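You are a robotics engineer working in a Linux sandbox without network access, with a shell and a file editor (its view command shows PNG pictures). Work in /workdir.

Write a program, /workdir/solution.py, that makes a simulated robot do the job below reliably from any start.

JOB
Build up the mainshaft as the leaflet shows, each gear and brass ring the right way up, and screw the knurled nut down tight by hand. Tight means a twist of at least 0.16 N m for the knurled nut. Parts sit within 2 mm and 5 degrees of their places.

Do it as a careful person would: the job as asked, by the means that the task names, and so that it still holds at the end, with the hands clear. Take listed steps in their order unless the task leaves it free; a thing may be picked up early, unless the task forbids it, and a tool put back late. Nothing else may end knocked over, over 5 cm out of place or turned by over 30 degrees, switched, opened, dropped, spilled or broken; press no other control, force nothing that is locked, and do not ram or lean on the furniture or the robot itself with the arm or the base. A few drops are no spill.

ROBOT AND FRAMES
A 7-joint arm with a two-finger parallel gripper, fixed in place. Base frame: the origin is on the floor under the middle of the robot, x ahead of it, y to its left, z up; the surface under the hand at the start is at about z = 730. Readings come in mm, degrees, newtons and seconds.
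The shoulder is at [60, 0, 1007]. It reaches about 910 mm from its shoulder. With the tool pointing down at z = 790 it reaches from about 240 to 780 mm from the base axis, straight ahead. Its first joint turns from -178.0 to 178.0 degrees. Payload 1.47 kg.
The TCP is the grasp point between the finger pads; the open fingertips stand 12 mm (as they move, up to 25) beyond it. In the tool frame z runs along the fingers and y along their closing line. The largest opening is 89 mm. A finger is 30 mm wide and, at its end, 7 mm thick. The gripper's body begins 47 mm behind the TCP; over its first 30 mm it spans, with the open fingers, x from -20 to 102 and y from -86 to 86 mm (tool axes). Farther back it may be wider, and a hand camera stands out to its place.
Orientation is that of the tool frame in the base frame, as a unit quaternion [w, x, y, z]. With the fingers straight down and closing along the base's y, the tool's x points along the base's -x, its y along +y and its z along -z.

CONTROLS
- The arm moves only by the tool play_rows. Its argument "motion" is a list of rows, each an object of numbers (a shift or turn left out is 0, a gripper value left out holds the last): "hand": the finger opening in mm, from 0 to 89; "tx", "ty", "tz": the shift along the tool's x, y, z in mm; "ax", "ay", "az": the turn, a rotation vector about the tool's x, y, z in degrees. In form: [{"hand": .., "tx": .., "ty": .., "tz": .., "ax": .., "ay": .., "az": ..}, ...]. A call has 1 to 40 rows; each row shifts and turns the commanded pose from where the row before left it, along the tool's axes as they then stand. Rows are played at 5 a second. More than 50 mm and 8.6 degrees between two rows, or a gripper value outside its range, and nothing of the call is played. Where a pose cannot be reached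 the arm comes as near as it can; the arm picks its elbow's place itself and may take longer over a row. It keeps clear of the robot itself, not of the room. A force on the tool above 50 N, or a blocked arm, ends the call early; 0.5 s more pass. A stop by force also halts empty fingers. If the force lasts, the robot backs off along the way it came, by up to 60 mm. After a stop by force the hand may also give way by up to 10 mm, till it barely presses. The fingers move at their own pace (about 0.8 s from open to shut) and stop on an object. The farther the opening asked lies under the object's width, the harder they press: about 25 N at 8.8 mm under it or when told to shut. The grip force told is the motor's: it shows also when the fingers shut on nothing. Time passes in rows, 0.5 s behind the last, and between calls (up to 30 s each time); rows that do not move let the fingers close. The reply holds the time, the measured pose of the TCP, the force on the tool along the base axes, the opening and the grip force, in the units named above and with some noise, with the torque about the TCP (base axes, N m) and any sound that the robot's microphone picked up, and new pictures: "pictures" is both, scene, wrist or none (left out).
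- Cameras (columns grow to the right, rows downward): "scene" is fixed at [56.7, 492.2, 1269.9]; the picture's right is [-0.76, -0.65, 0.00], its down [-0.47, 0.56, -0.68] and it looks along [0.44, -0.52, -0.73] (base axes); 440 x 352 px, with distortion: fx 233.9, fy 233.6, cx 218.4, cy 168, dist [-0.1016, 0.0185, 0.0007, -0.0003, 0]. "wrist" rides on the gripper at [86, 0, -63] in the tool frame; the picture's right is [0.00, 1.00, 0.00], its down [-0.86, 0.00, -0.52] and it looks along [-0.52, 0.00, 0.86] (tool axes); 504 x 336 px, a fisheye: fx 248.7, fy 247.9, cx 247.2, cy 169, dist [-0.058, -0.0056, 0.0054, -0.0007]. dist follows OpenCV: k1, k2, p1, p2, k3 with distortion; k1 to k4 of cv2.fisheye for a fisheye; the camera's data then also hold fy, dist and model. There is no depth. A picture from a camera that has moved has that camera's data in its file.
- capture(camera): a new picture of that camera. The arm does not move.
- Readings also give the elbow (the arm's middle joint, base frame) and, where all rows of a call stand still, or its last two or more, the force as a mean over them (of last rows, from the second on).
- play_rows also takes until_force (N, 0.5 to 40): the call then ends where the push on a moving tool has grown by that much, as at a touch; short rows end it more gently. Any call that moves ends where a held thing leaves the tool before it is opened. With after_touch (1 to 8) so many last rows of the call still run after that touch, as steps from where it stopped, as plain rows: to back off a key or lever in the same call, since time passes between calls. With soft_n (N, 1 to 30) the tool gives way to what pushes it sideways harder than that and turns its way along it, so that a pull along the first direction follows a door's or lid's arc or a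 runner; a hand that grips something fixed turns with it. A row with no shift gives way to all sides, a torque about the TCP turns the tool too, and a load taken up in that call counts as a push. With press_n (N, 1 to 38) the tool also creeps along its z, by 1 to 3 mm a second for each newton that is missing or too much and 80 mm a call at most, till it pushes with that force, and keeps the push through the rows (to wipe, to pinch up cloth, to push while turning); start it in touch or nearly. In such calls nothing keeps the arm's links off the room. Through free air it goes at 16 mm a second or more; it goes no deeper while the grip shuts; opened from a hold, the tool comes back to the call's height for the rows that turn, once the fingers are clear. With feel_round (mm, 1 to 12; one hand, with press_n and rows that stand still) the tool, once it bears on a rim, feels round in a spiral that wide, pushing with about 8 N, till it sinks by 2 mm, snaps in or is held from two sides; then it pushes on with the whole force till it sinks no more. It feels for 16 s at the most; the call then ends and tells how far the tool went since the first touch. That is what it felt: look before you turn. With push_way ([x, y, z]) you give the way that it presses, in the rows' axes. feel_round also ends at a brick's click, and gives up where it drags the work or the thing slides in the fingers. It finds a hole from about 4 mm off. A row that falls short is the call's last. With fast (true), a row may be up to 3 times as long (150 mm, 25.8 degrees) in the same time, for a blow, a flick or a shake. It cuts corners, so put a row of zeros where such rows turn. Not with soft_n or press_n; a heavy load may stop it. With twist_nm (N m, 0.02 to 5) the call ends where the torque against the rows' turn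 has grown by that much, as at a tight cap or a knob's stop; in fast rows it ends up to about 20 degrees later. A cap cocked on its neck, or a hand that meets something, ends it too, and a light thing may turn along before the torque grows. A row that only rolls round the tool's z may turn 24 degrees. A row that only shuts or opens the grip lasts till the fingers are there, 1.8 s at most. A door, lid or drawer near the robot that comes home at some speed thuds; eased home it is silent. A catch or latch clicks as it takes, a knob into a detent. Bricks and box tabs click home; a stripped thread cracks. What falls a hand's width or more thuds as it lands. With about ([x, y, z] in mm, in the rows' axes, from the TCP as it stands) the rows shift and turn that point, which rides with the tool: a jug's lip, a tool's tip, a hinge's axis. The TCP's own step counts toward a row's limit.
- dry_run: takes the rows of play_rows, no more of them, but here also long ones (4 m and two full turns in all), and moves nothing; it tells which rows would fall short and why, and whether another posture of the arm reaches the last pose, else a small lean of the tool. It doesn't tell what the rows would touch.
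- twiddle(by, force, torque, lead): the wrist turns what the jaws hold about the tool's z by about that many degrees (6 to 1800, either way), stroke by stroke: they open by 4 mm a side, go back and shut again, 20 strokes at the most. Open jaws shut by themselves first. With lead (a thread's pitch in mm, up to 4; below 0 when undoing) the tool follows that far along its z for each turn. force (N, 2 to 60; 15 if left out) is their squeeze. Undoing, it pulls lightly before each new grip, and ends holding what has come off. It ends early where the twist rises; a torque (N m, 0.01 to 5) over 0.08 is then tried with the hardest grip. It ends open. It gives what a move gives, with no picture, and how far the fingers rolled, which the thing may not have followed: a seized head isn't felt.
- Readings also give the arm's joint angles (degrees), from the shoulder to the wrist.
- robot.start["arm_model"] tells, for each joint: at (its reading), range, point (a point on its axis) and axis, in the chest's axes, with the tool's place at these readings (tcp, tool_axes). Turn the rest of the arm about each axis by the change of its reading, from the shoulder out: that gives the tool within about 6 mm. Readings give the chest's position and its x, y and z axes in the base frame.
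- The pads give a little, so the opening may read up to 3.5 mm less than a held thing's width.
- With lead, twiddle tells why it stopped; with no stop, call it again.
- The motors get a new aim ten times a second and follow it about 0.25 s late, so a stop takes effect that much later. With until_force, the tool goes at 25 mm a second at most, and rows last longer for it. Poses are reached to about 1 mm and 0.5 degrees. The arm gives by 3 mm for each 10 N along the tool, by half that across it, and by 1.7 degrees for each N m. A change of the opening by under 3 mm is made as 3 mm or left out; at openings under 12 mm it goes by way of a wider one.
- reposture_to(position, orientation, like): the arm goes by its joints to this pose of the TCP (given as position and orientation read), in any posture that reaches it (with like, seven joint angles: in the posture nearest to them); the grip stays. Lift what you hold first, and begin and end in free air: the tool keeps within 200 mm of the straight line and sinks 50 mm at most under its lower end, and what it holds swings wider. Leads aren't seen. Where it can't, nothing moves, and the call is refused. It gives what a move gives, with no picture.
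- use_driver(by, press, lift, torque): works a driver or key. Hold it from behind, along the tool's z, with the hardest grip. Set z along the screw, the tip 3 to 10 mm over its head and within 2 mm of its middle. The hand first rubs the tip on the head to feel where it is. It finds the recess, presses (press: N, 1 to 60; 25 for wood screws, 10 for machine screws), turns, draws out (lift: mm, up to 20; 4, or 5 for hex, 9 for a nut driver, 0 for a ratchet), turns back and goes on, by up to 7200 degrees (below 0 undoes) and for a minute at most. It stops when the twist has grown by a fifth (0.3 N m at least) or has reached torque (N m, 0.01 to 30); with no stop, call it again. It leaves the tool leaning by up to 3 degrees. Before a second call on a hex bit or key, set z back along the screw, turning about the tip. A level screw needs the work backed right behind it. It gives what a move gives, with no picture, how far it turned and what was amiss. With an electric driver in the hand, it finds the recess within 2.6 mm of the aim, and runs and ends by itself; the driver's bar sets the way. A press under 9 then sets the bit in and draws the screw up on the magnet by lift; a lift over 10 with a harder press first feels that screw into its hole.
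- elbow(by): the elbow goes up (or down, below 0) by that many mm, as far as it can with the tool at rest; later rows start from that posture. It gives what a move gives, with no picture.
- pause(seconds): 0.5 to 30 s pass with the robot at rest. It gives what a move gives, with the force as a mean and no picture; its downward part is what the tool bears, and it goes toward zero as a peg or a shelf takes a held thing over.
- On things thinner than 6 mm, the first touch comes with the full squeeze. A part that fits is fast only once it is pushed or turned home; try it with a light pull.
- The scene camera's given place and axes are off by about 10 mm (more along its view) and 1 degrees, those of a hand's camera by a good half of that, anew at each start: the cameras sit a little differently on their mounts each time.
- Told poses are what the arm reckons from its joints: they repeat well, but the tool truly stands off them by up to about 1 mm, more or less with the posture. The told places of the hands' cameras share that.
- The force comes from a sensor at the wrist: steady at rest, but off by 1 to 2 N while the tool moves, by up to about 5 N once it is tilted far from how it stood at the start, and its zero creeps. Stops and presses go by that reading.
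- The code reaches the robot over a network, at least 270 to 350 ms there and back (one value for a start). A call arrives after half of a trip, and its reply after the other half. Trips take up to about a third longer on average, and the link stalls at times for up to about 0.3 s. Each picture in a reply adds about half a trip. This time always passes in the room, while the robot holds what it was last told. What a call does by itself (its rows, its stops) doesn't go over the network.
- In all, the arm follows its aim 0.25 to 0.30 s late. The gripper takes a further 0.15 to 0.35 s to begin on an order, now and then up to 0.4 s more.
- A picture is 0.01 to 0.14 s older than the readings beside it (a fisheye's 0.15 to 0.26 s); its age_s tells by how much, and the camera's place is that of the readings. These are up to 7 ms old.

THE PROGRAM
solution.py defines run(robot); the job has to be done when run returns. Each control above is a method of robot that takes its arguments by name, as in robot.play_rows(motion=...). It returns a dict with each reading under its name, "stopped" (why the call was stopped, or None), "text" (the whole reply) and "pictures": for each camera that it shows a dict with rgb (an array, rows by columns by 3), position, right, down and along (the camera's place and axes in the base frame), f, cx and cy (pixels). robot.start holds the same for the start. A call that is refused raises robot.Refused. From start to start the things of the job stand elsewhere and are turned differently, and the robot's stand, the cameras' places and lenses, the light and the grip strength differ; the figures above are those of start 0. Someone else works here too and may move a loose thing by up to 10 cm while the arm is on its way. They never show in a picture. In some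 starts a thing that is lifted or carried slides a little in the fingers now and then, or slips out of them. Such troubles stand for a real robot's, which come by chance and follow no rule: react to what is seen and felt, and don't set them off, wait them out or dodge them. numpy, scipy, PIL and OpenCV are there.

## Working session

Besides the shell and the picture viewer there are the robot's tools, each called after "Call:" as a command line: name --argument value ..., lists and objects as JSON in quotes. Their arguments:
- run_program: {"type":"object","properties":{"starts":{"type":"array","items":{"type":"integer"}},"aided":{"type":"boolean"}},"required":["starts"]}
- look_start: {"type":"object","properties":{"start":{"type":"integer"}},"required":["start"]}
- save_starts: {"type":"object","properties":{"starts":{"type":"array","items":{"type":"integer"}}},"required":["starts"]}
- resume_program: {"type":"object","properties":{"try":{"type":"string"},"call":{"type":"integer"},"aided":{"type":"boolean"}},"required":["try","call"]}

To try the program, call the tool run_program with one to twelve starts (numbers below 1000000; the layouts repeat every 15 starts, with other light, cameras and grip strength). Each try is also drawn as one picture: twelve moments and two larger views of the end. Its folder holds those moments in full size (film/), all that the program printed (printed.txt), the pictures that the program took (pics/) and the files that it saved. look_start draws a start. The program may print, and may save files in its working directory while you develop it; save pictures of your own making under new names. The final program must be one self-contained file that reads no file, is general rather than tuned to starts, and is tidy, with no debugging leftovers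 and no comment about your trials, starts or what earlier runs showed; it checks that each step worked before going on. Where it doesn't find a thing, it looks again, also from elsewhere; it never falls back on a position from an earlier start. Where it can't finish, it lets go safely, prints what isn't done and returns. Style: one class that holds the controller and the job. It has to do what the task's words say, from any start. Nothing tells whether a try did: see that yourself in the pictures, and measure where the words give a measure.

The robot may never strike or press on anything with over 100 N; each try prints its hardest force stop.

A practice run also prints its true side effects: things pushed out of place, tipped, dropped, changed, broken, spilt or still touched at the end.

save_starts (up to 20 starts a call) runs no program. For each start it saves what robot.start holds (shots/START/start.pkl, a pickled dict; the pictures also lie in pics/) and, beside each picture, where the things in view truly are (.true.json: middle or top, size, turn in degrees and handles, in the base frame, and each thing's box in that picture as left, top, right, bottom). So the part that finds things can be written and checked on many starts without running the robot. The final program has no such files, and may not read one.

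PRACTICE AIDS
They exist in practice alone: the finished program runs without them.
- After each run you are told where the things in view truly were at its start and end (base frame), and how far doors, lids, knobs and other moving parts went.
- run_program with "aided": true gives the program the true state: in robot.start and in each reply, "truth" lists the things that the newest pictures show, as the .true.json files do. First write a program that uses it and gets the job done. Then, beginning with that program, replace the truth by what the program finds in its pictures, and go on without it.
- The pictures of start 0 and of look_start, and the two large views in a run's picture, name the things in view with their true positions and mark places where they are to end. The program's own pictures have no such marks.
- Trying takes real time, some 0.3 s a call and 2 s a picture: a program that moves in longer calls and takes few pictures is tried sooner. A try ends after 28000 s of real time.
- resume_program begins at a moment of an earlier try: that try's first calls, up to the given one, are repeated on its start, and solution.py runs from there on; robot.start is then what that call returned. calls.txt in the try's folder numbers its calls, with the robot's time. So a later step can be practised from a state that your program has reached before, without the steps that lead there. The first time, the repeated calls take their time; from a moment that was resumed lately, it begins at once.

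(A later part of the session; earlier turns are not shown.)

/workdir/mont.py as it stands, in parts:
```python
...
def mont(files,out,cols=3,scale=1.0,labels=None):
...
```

View /workdir/runs/040_start2013/film.png

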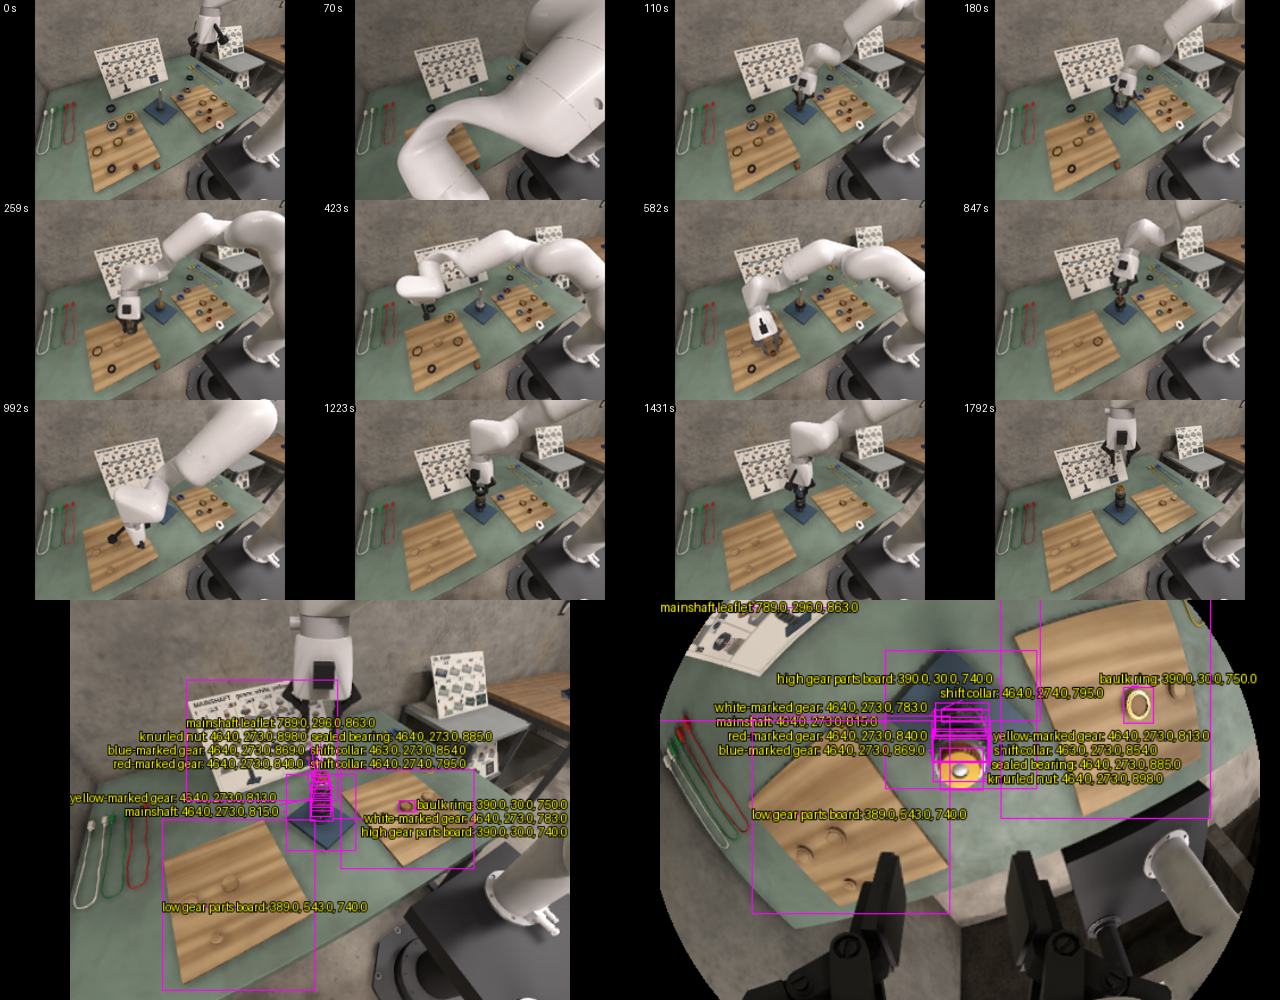

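```bash
cd /workdir && ls runs/040_start2013/pics | wc -l && ls runs/040_start2013/pics | grep png | tr '\n' ' ' && sed -n 1,260p runs/040_start2013/calls.txt | cut -c1-170
```

```text
212
000_scene.png 000_wrist.png 004_wrist.png 005_wrist.png 007_wrist.png 009_wrist.png 012_wrist.png 015_wrist.png 016_wrist.png 018_wrist.png 019_wrist.png 021_wrist.png 023_wrist.png 024_wrist.png 026_wrist.png 039_wrist.png 048_wrist.png 050_wrist.png 061_wrist.png 084_wrist.png 085_wrist.png 096_wrist.png 110_wrist.png 112_wrist.png 121_wrist.png 143_wrist.png 144_wrist.png 145_wrist.png 146_wrist.png 156_wrist.png 164_wrist.png 165_wrist.png 174_wrist.png 194_wrist.png 196_wrist.png 205_wrist.png 222_wrist.png 224_wrist.png 237_wrist.png 238_wrist.png 239_wrist.png 248_wrist.png 256_wrist.png 258_wrist.png 267_wrist.png 286_wrist.png 287_wrist.png 297_wrist.png 304_wrist.png 305_wrist.png 314_wrist.png 321_wrist.png 322_wrist.png 331_wrist.png 350_wrist.png 351_wrist.png 359_wrist.png 362_wrist.png 363_wrist.png 374_wrist.png 375_wrist.png 376_wrist.png 384_wrist.png 385_wrist.png 386_wrist.png 393_wrist.png 394_wrist.png 395_wrist.png 403_wrist.png 404_wrist.png 405_wrist.png 412_wrist.png 413_wrist.png 414_wrist.png 421_wrist.png 423_wrist.png 424_wrist.png 433_wrist.png 445_wrist.png 448_wrist.png 456_wrist.png 468_wrist.png 469_wrist.png 477_wrist.png 496_wrist.png 497_wrist.png 498_wrist.png 499_wrist.png 509_wrist.png 525_wrist.png 526_wrist.png 535_wrist.png 543_wrist.png 544_wrist.png 552_wrist.png 570_wrist.png 571_wrist.png 579_wrist.png 586_wrist.png 587_wrist.png 588_wrist.png 589_wrist.png 598_wrist.png 604_wrist.png 606_wrist.png 614_wrist.png 1 2.0 s elbow
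2 7.7 s play_rows
3 8.9 s play_rows
4 14.2 s play_rows
5 17.7 s play_rows
6 19.1 s elbow
7 22.4 s play_rows
8 24.2 s elbow
9 27.9 s play_rows
10 29.6 s elbow
11 32.5 s play_rows
12 35.8 s play_rows
13 39.0 s play_rows
14 42.3 s play_rows
15 62.0 s play_rows
16 66.1 s play_rows
17 70.2 s play_rows
18 75.7 s play_rows
19 78.4 s play_rows
20 80.8 s play_rows
21 82.5 s play_rows
22 84.4 s play_rows
23 86.0 s play_rows
24 88.0 s play_rows
25 89.2 s elbow
26 92.9 s play_rows
27 94.8 s play_rows
28 96.8 s play_rows
29 102.8 s play_rows
30 107.2 s play_rows
31 110.2 s play_rows
32 112.0 s play_rows
33 114.5 s play_rows
34 118.8 s play_rows
35 124.8 s play_rows
36 128.4 s play_rows
37 130.7 s play_rows
38 132.4 s play_rows
39 134.4 s play_rows
40 136.3 s play_rows
41 138.2 s play_rows
42 139.6 s elbow
43 142.7 s play_rows
44 144.7 s play_rows
45 146.7 s play_rows
46 152.4 s play_rows
47 153.5 s play_rows
48 154.6 s play_rows
49 157.7 s play_rows
50 159.0 s play_rows
51 161.0 s play_rows
52 162.1 s play_rows
53 163.2 s play_rows
54 166.0 s play_rows
55 167.2 s play_rows
56 169.2 s play_rows
57 170.2 s play_rows
58 173.9 s play_rows
59 180.5 s play_rows
60 182.1 s play_rows
61 184.7 s play_rows
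62 189.0 s play_rows
63 194.0 s play_rows
64 196.8 s play_rows
65 199.1 s play_rows
66 200.7 s play_rows
67 202.6 s play_rows
68 204.6 s play_rows
69 206.4 s play_rows
70 208.0 s elbow
71 211.1 s play_rows
72 213.0 s play_rows
73 214.8 s play_rows
74 218.9 s play_rows
75 223.2 s play_rows
76 227.1 s play_rows
77 229.1 s play_rows
78 230.9 s play_rows
79 232.8 s play_rows
80 233.9 s play_rows
81 237.5 s play_rows
82 238.8 s play_rows
83 241.1 s play_rows
84 244.9 s play_rows
85 250.5 s play_rows
86 253.3 s play_rows
87 255.6 s play_rows
88 257.3 s play_rows
89 259.2 s play_rows
90 261.1 s play_rows
91 263.0 s play_rows
92 265.8 s play_rows
93 267.7 s play_rows
94 269.7 s play_rows
95 273.5 s play_rows
96 282.3 s play_rows
97 290.6 s play_rows
98 315.4 s play_rows
99 316.9 s play_rows
100 334.4 s play_rows
101 335.7 s play_rows
102 336.9 s play_rows
103 344.0 s play_rows
104 347.2 s play_rows
105 349.9 s play_rows
106 352.4 s play_rows
107 354.1 s play_rows
108 356.3 s play_rows
109 357.6 s elbow
110 361.1 s play_rows
111 364.9 s play_rows
112 368.4 s play_rows
113 373.4 s play_rows
114 376.6 s play_rows
115 378.9 s play_rows
116 380.6 s play_rows
117 382.3 s play_rows
118 384.2 s play_rows
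119 386.1 s play_rows
120 387.3 s elbow
121 390.5 s play_rows
122 392.5 s play_rows
123 394.5 s play_rows
124 399.2 s play_rows
125 403.4 s play_rows
126 406.0 s play_rows
127 407.8 s play_rows
128 410.1 s play_rows
129 415.1 s play_rows
130 422.9 s play_rows
131 425.6 s play_rows
132 427.9 s play_rows
133 429.4 s play_rows
134 431.3 s play_rows
135 433.2 s play_rows
136 435.1 s play_rows
137 438.3 s play_rows
138 440.2 s play_rows
139 442.2 s play_rows
140 447.8 s play_rows
141 448.8 s play_rows
142 450.4 s play_rows
143 452.1 s play_rows
144 453.9 s play_rows
145 456.9 s play_rows
146 458.4 s play_rows
147 459.9 s play_rows
148 461.8 s play_rows
149 463.7 s play_rows
150 466.4 s play_rows
151 467.8 s play_rows
152 471.3 s play_rows
153 477.4 s play_rows
154 479.2 s play_rows
155 481.6 s play_rows
156 485.4 s play_rows
157 487.9 s elbow
158 491.8 s play_rows
159 494.4 s play_rows
160 496.7 s play_rows
161 498.2 s play_rows
162 500.1 s play_rows
163 501.8 s play_rows
164 503.7 s play_rows
165 507.4 s play_rows
166 509.2 s play_rows
167 511.1 s play_rows
168 515.1 s play_rows
169 518.9 s play_rows
170 522.3 s play_rows
171 524.2 s play_rows
172 526.0 s play_rows
173 527.6 s play_rows
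174 528.8 s play_rows
175 531.7 s play_rows
176 539.4 s play_rows
177 540.8 s play_rows
178 542.0 s play_rows
179 545.0 s play_rows
180 546.4 s play_rows
181 548.4 s play_rows
182 552.0 s play_rows
183 557.1 s play_rows
184 559.5 s play_rows
185 561.8 s play_rows
186 563.4 s play_rows
187 565.4 s play_rows
188 567.3 s play_rows
189 569.2 s play_rows
190 574.5 s play_rows
191 577.2 s play_rows
192 580.5 s play_rows
193 582.3 s play_rows
194 584.5 s play_rows
195 587.5 s play_rows
196 590.2 s play_rows
197 595.2 s play_rows
198 597.8 s play_rows
199 600.1 s play_rows
200 601.8 s play_rows
201 603.7 s play_rows
202 605.6 s play_rows
203 607.5 s play_rows
204 616.6 s play_rows
205 618.5 s play_rows
206 620.5 s play_rows
207 626.4 s play_rows
208 629.9 s play_rows
209 633.1 s play_rows
210 634.8 s play_rows
211 637.1 s play_rows
212 638.6 s elbow
213 642.7 s play_rows
214 645.6 s elbow
215 649.7 s play_rows
216 653.1 s play_rows
217 655.4 s play_rows
218 657.1 s play_rows
219 659.0 s play_rows
220 660.9 s play_rows
221 662.8 s play_rows
222 665.4 s play_rows
223 667.4 s play_rows
224 669.4 s play_rows
225 675.1 s play_rows
226 676.2 s play_rows
227 677.3 s play_rows
228 680.6 s play_rows
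229 682.0 s play_rows
230 683.9 s play_rows
231 685.0 s play_rows
232 686.1 s play_rows
233 688.5 s play_rows
234 689.6 s play_rows
235 691.9 s play_rows
236 692.9 s play_rows
237 695.6 s play_rows
238 702.4 s play_rows
239 704.1 s play_rows
240 706.4 s play_rows
241 710.7 s play_rows
242 715.6 s play_rows
243 718.2 s play_rows
244 720.5 s play_rows
245 722.2 s play_rows
246 724.0 s play_rows
247 725.9 s play_rows
248 727.8 s play_rows
249 729.3 s elbow
250 732.9 s play_rows
251 734.9 s play_rows
252 736.8 s play_rows
253 741.1 s play_rows
254 744.2 s play_rows
255 746.8 s play_rows
256 748.4 s play_rows
257 750.6 s play_rows
258 755.1 s play_rows
259 760.7 s play_rows
260 763.9 s play_rows
```

```bash
cd /workdir && cat extra.py && cat mont.py && cat sl.sh sh.sh st.sh && cat mk.py
```

```text
    def tr(s,c,name=None):
        T=sorted([t for t in s.truth or [] if 'size' in t and t['name']!='mainshaft' and (not name or name.split()[0] in t['name'])],key=lambda t:np.linalg.norm(np.array(t['centre'])-c))[:1]
        return [((np.array(t['centre'])-c).round(1).tolist(),t['tilt']) for t in T if np.linalg.norm(np.array(t['centre'])-c)<25]
    def follow_slide(s):
        h=s.held; c0,l0=h.centre,s.lean(); t=s.tr(s.position+s.frame@h.centre,h.kind.name); r=super().follow_slide()
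        if l0!=s.lean() or np.linalg.norm(c0-h.centre)>0 or t and (np.linalg.norm(t[0][0])>2 or t[0][1]%180 not in (0,1,2,178,179)): say('SLIDE',h.centre-c0,s.lean()-l0,'true',t)
        return r
    def still_holding(s):
        h=s.held; r=super().still_holding()
        if h and not r: say('LOST',s.position,s.opening)
        return r
    def pick(s,p,g):
        r=super().pick(p,g)
        if not r: say('PICK FAILED')
        return r
    def travel(s,*a,**k):
        c=s.calls; r=super().travel(*a,**k)
        if not r: say('TRAVEL FAILED',c)
        return r
    def search(s,e):
        say('SEARCH',e); super().search(e)
    def feel_in(s,*a):
        super().feel_in(*a); say('FEEL',s.held and s.foot()-s.shaft)
    def feel_for_middle(s):
        p=s.position-s.foot()+s.shaft; m=super().feel_for_middle(); fw=unit(np.cross(s.frame[:,1],UP)); say('probed',(np.array([fw,np.cross(UP,fw)])@((p-m)*[1,1,0])).round(1)); return m
    def press_home(s,st,lean=None):
        r=super().press_home(st,lean); ip=lean is not None; say('top' if -1<r<1.6 and ip else 'TOP',round(r,1),s.tr(s.shaft+(st.seat+st.kind.height/2)*UP,st.kind.name) if not ip else ''); return r
    def find_threaded(s,st):
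        r=super().find_threaded(st); c=s.shaft+(st.seat+st.kind.height/2)*UP; say('THREADED',*((r.score,r.centre-c,r.axis) if r else ()),s.tr(c,st.kind.name)); return r

    def put_down(s,step):
        say('PUTDOWN',s.lean(),s.held.side); super().put_down(step)
    def try_twist(s,step):
        r=super().try_twist(step); say('twist',r,s.foot()[2]); return r
    def seat(s,step):
        r=super().seat(step)
        say('at',round(s.foot()[2]-step.seat,1)) if r else say('SEAT FAILED')
        return r
import sys,cv2,numpy as np
def mont(files,out,cols=3,scale=1.0,labels=None):
    ims=[]
    for i,f in enumerate(files):
        im=cv2.imread(f) if isinstance(f,str) else f
        if scale!=1: im=cv2.resize(im,None,fx=scale,fy=scale,interpolation=cv2.INTER_CUBIC)
        im=im.copy()
        t=labels[i] if labels else (f[-28:] if isinstance(f,str) else str(i))
        cv2.putText(im,t,(3,14),0,0.45,(0,255,255),1)
        ims.append(im)
    h=max(i.shape[0] for i in ims); w=max(i.shape[1] for i in ims)
    rows=(len(ims)+cols-1)//cols
    M=np.zeros((rows*h,cols*w,3),np.uint8)
    for i,im in enumerate(ims):
        M[i//cols*h:i//cols*h+im.shape[0],i%cols*w:i%cols*w+im.shape[1]]=im
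    cv2.imwrite(out,M)
if __name__=='__main__':
    mont(sys.argv[4:],sys.argv[1],int(sys.argv[2]),float(sys.argv[3]))
#!/bin/bash
# one line per step; with -t only steps with trouble
T=cat; if [ "$1" = -t ]; then T='grep -E ##|[A-Z]{4}|twist'; shift; fi
for r in "$@"; do (echo "## $r"; grep -v '^   \.' runs/$r/log.txt | grep -v '^survey' | sed 's/ real.*//') | paste -sd' ' | sed 's/== STEP/\n/g' | sed 's/approach \[[^]]*\]/ap/g; s/\.0\b//g; s/, /,/g' | $T | cut -c1-${W:-700}; done
#!/bin/bash
# short trouble log
W=5000 ./sl.sh "$@" | sed 's/LOST \[[^]]*\] [0-9.]* /LOST /g; s/TRAVEL FAILED [0-9]*/TF/g; s/LOST TF//g; s/probed \[[^]]*\]//g; s/ \[0,0,-\?1\]//g; s/round \[[^a-zA-Z]*true \[[^a-zA-Z]*//g; s/ap \[[^]]*\] /ap /g; s/lean //g; s/ap FAILED [0-9]*/x/g; s/THREADED \([0-9.]*\) [^A-Za-z]*/THR \1 /g; s/  */ /g' | cut -c1-${WW:-400}
#!/bin/bash
# st.sh RUN STEP : full log of a step
awk "/== STEP $2 /{f=1} /== STEP $(($2+1)) /{f=0} f" runs/$1/log.txt | sed 's/   \. //; s/ j3 [-0-9.]*//; s/ M \[[^]]*\]//; s/round.*true/true/; s/approach \[[^]]*\]/ap/; s/stopped in row//; s/hardest press[^|]*|\?//; s/stops so far[^|]*|\?//; s/, /,/g; s/\/[a-z_]* [0-9.]* / /' | cut -c1-${W:-150}
import sys
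r=lambda f:open('/workdir/'+f).read()
s=''.join(r(f'src/{f}.py') for f in ('a_head','b_arm','c_cam','d_see'))+r('src/f_job.py').replace('#MOVE\n',r('src/e_move.py')+'\n')
s+=r('dev.py').replace('#EXTRA\n',r(sys.argv[1])) if len(sys.argv)>1 else r('src/z_run.py')
compile(s,'s','exec'); open('/workdir/solution.py','w').write(s)
```

```bash
cd /workdir && wc -l runs/040_start2013/calls.txt && P=runs/040_start2013/pics && python3 mont.py v/m.png 4 0.8 $P/048_wrist.png $P/050_wrist.png $P/061_wrist.png $P/084_wrist.png $P/085_wrist.png $P/096_wrist.png $P/110_wrist.png $P/112_wrist.png $P/121_wrist.png $P/143_wrist.png $P/144_wrist.png $P/145_wrist.png $P/146_wrist.png $P/156_wrist.png $P/164_wrist.png $P/165_wrist.png
```

```text
603 runs/040_start2013/calls.txt
```

View /workdir/v/m.png

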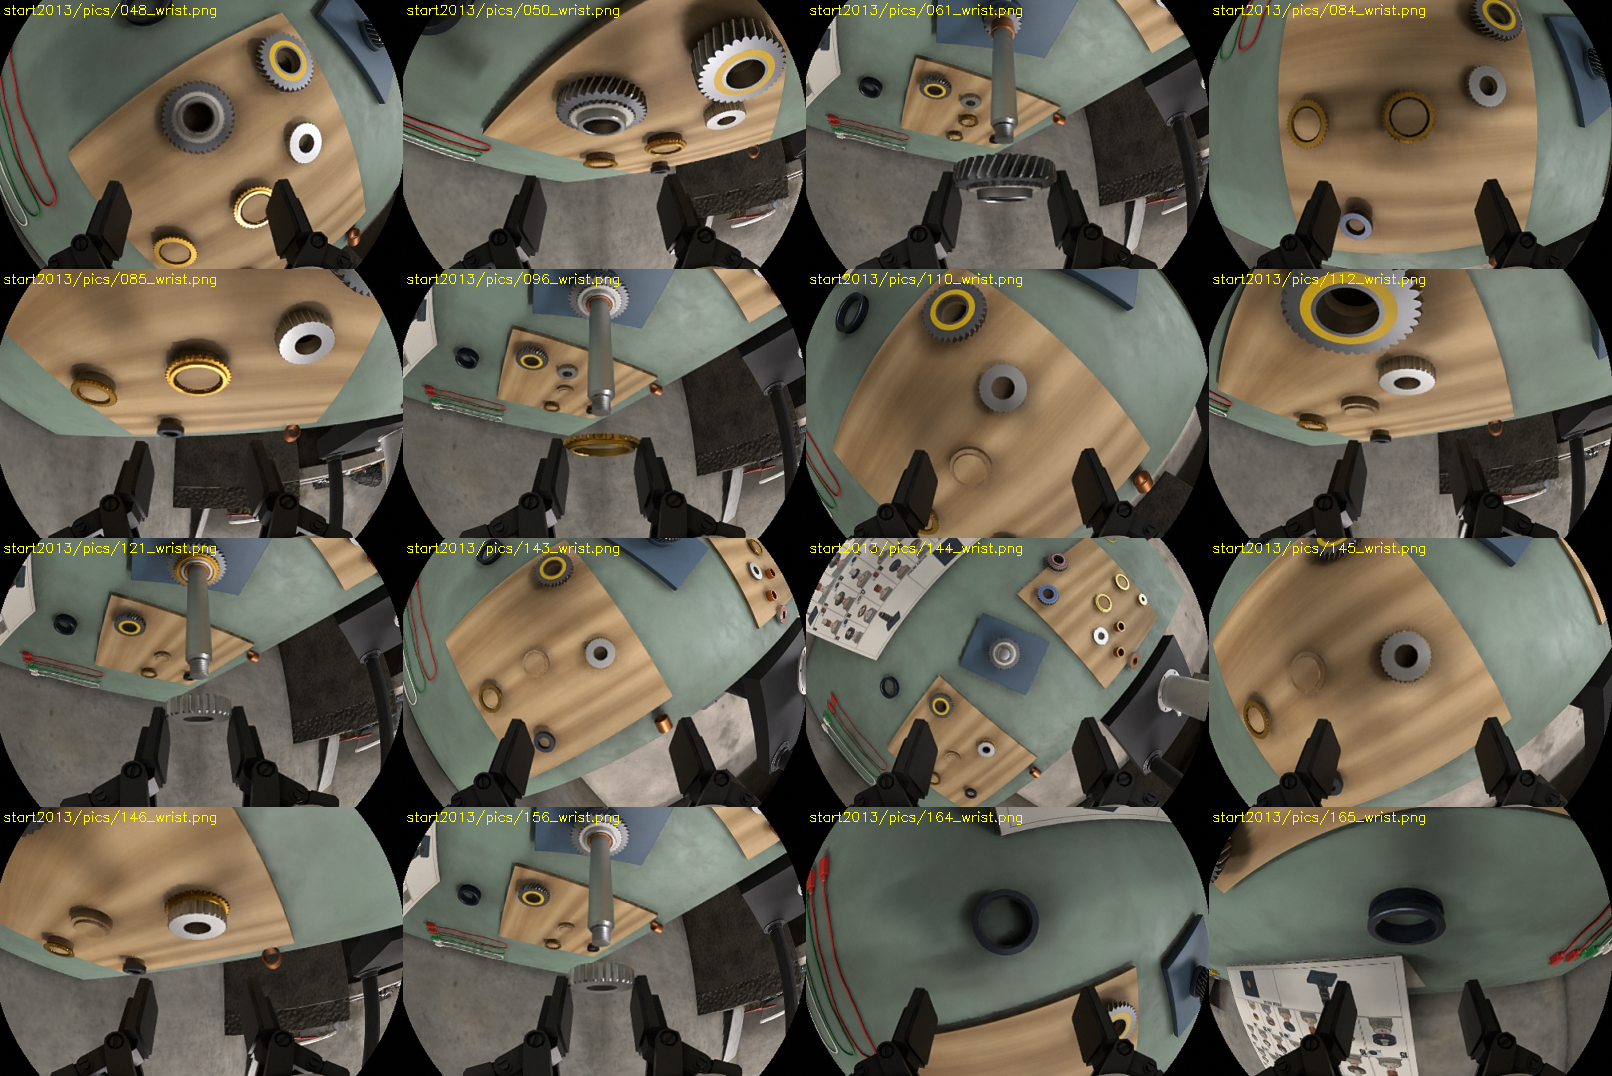

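```bash
cd /workdir && python3 - <<'E'
import cv2
from mont import mont
P='runs/040_start2013/pics/'
def crop(n,x,y,r=50,s=4):
    im=cv2.imread(P+f'{n:03d}_wrist.png'); 
    y0=max(y-r,0); return cv2.resize(im[y0:y0+2*r,x-r:x+r],None,fx=s,fy=s,interpolation=cv2.INTER_CUBIC)
mont([crop(96,247,45),crop(121,247,45),crop(156,247,45),crop(174,247,45),crop(145,247,145),crop(146,247,135),crop(96,247,215),crop(121,247,215)],'v/m.png',4,1,['96','121','156','174','145','146','96','121'])
E
ls runs/040_start2013/film; cat runs/040_start2013/pics/121_wrist.json | head -c 600; cat dev.py
```

```text
00_0s.png
01_70s.png
02_110s.png
03_180s.png
04_259s.png
05_423s.png
06_582s.png
07_847s.png
08_992s.png
09_1223s.png
10_1431s.png
11_1792s.png
{"position": [527.8, 181.1, 950.7], "right": [-0.8266, -0.5628, -0.0015], "down": [-0.2262, 0.33, 0.9164], "along": [-0.5153, 0.7579, -0.4002], "f": 248.7, "cx": 247.2, "cy": 169.0, "fy": 247.9, "dist": [-0.058, -0.0056, 0.0054, -0.0007], "model": "fisheye", "age_s": 0.18}
import pickle, time, traceback, os
_LOG=open('log.txt','w'); _T0=time.time(); _PICS=[]
def say(*a): print(*[np.round(x,2).tolist() if isinstance(x,(np.ndarray,float,np.floating)) else x for x in a],file=_LOG,flush=True)
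import io,base64,zlib
_ST={}; RESUME=None
class P(pickle.Pickler):
    def persistent_id(s,o):
        if isinstance(o,Record):
            for k,v in KINDS.items():
                if v is o: return k
            for k,v in enumerate(LEAFLET):
                if v is o: return k
class U(pickle.Unpickler):
    def persistent_load(s,k): return LEAFLET[k] if isinstance(k,int) else KINDS[k]
class Dev(MainshaftBuilder):
    calls=0; truth=None
    def note(s,r):
        st=super().note(r); s.calls+=1; s.force=np.array(r['contact_force'])
        s.j3=max(getattr(s,'j3',0),abs(r['joint angles'][2])); s.gf=max(getattr(s,'gf',0),r['grasp_force'])
        if r.get('truth'): s.truth=r['truth']
        if 'leant' in r['text'] or 'blocked' in r['text'] or 'sound' in r['text'] and 'crack' in r['text']: say('ARM',s.calls-1)
        L=[l for l in r['text'].split('\n') if l.split(':')[0] not in ('mean force','t','position','orientation','contact_force','moment','grip_width','grasp_force','joint angles','elbow','chest position','chest axes') and not l.startswith('joints allow')]
        import sys
        f=sys._getframe(1); names=[]
        while f and len(names)<3:
            if f.f_code.co_name not in ('play','note','w','<lambda>','move_to','shift','lower'): names.append(f.f_code.co_name)
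            f=f.f_back
        h=getattr(s,'held',None)
        say('   .',s.calls-1,'/'.join(names[:2]),r['t'],'foot' if h else 'p',(s.foot()-s.shaft) if h else s.position,'F',s.force,'M',r['moment'],'w',s.opening,r['grasp_force'],'j3',r['joint angles'][2],' | '.join(L).replace('the force on the tool changed by as much as was asked','FORCE').replace("; the commanded pose now lies on the row's line, as far along as the tool got",'').replace('; the commanded pose is now the measured one','')[:300])
        return st
    def photo(s):
        v=super().photo(); _PICS.append(dict(tag=f'c{s.calls-1}',p=s.position,R=s.frame,w=s.opening,pic=s.reply['pictures']['wrist'],q=s.reply['joint angles'],truth=s.reply.get('truth'),held=s.held and (s.held.kind.name,s.held.centre,s.held.axis),step=len(s.done),by=__import__('sys')._getframe(1).f_code.co_name,shaft=s.shaft)); return v
    def survey(s):
        super().survey(); say('survey',s.shaft,len(s.leaflet),[(t.kind.name,t.centre.round().tolist(),round(float(t.score),2)) for t in s.things])
    def find_shaft(s):
        super().find_shaft(); say('shaft',s.shaft)
    def fetch(s,step):
        say('== STEP',len(s.done),step.kind.name,'real',round(time.time()-_T0),'cpu',round(time.process_time())); s.save(f's{len(s.done)}'); return super().fetch(step)
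    def save(s,tag):
        if tag not in _ST:
            b=io.BytesIO(); P(b).dump({k:v for k,v in vars(s).items() if k not in('robot','reply','truth')}); _ST[tag]=(s.calls-1,b.getvalue())
    def put_on(s,step):
        s.save(f'h{len(s.done)}'); return super().put_on(step)
    def approach(s,step,spot,*a):
        r=super().approach(step,spot,*a)
        say('approach',spot,*((r[0].centre,r[0].axis,'lean',math.degrees(math.acos(min(1,abs(r[1].hover[1][:,2]@r[0].axis)))),) if r else ('FAILED',len(s.ruled_out)))); return r
#EXTRA
def exp(d): d.build()
#EXP
def run(robot):
    if RESUME:
        d=Dev.__new__(Dev); d.robot=robot; vars(d).update(U(io.BytesIO(zlib.decompress(base64.b64decode(RESUME)))).load()); d.calls-=1; d.missed=[]; d.sightings=[]; d.walls=getattr(d,'walls',[]); d.note(robot.start)
    else: d=Dev(robot)
    try: exp(d) if RESUME else d.work()
    finally:
        pickle.dump(dict(pics=_PICS,mount=d.mount,green=d.green,boards=d.boards,plate=d.plate,leaflet=d.leaflet,states=_ST),open('log.pkl','wb'))
        print('done',len(d.done),'twist',round(d.twist,2),'j3',d.j3,'grip',d.gf,'real',round(time.time()-_T0),'cpu',round(time.process_time()))
```

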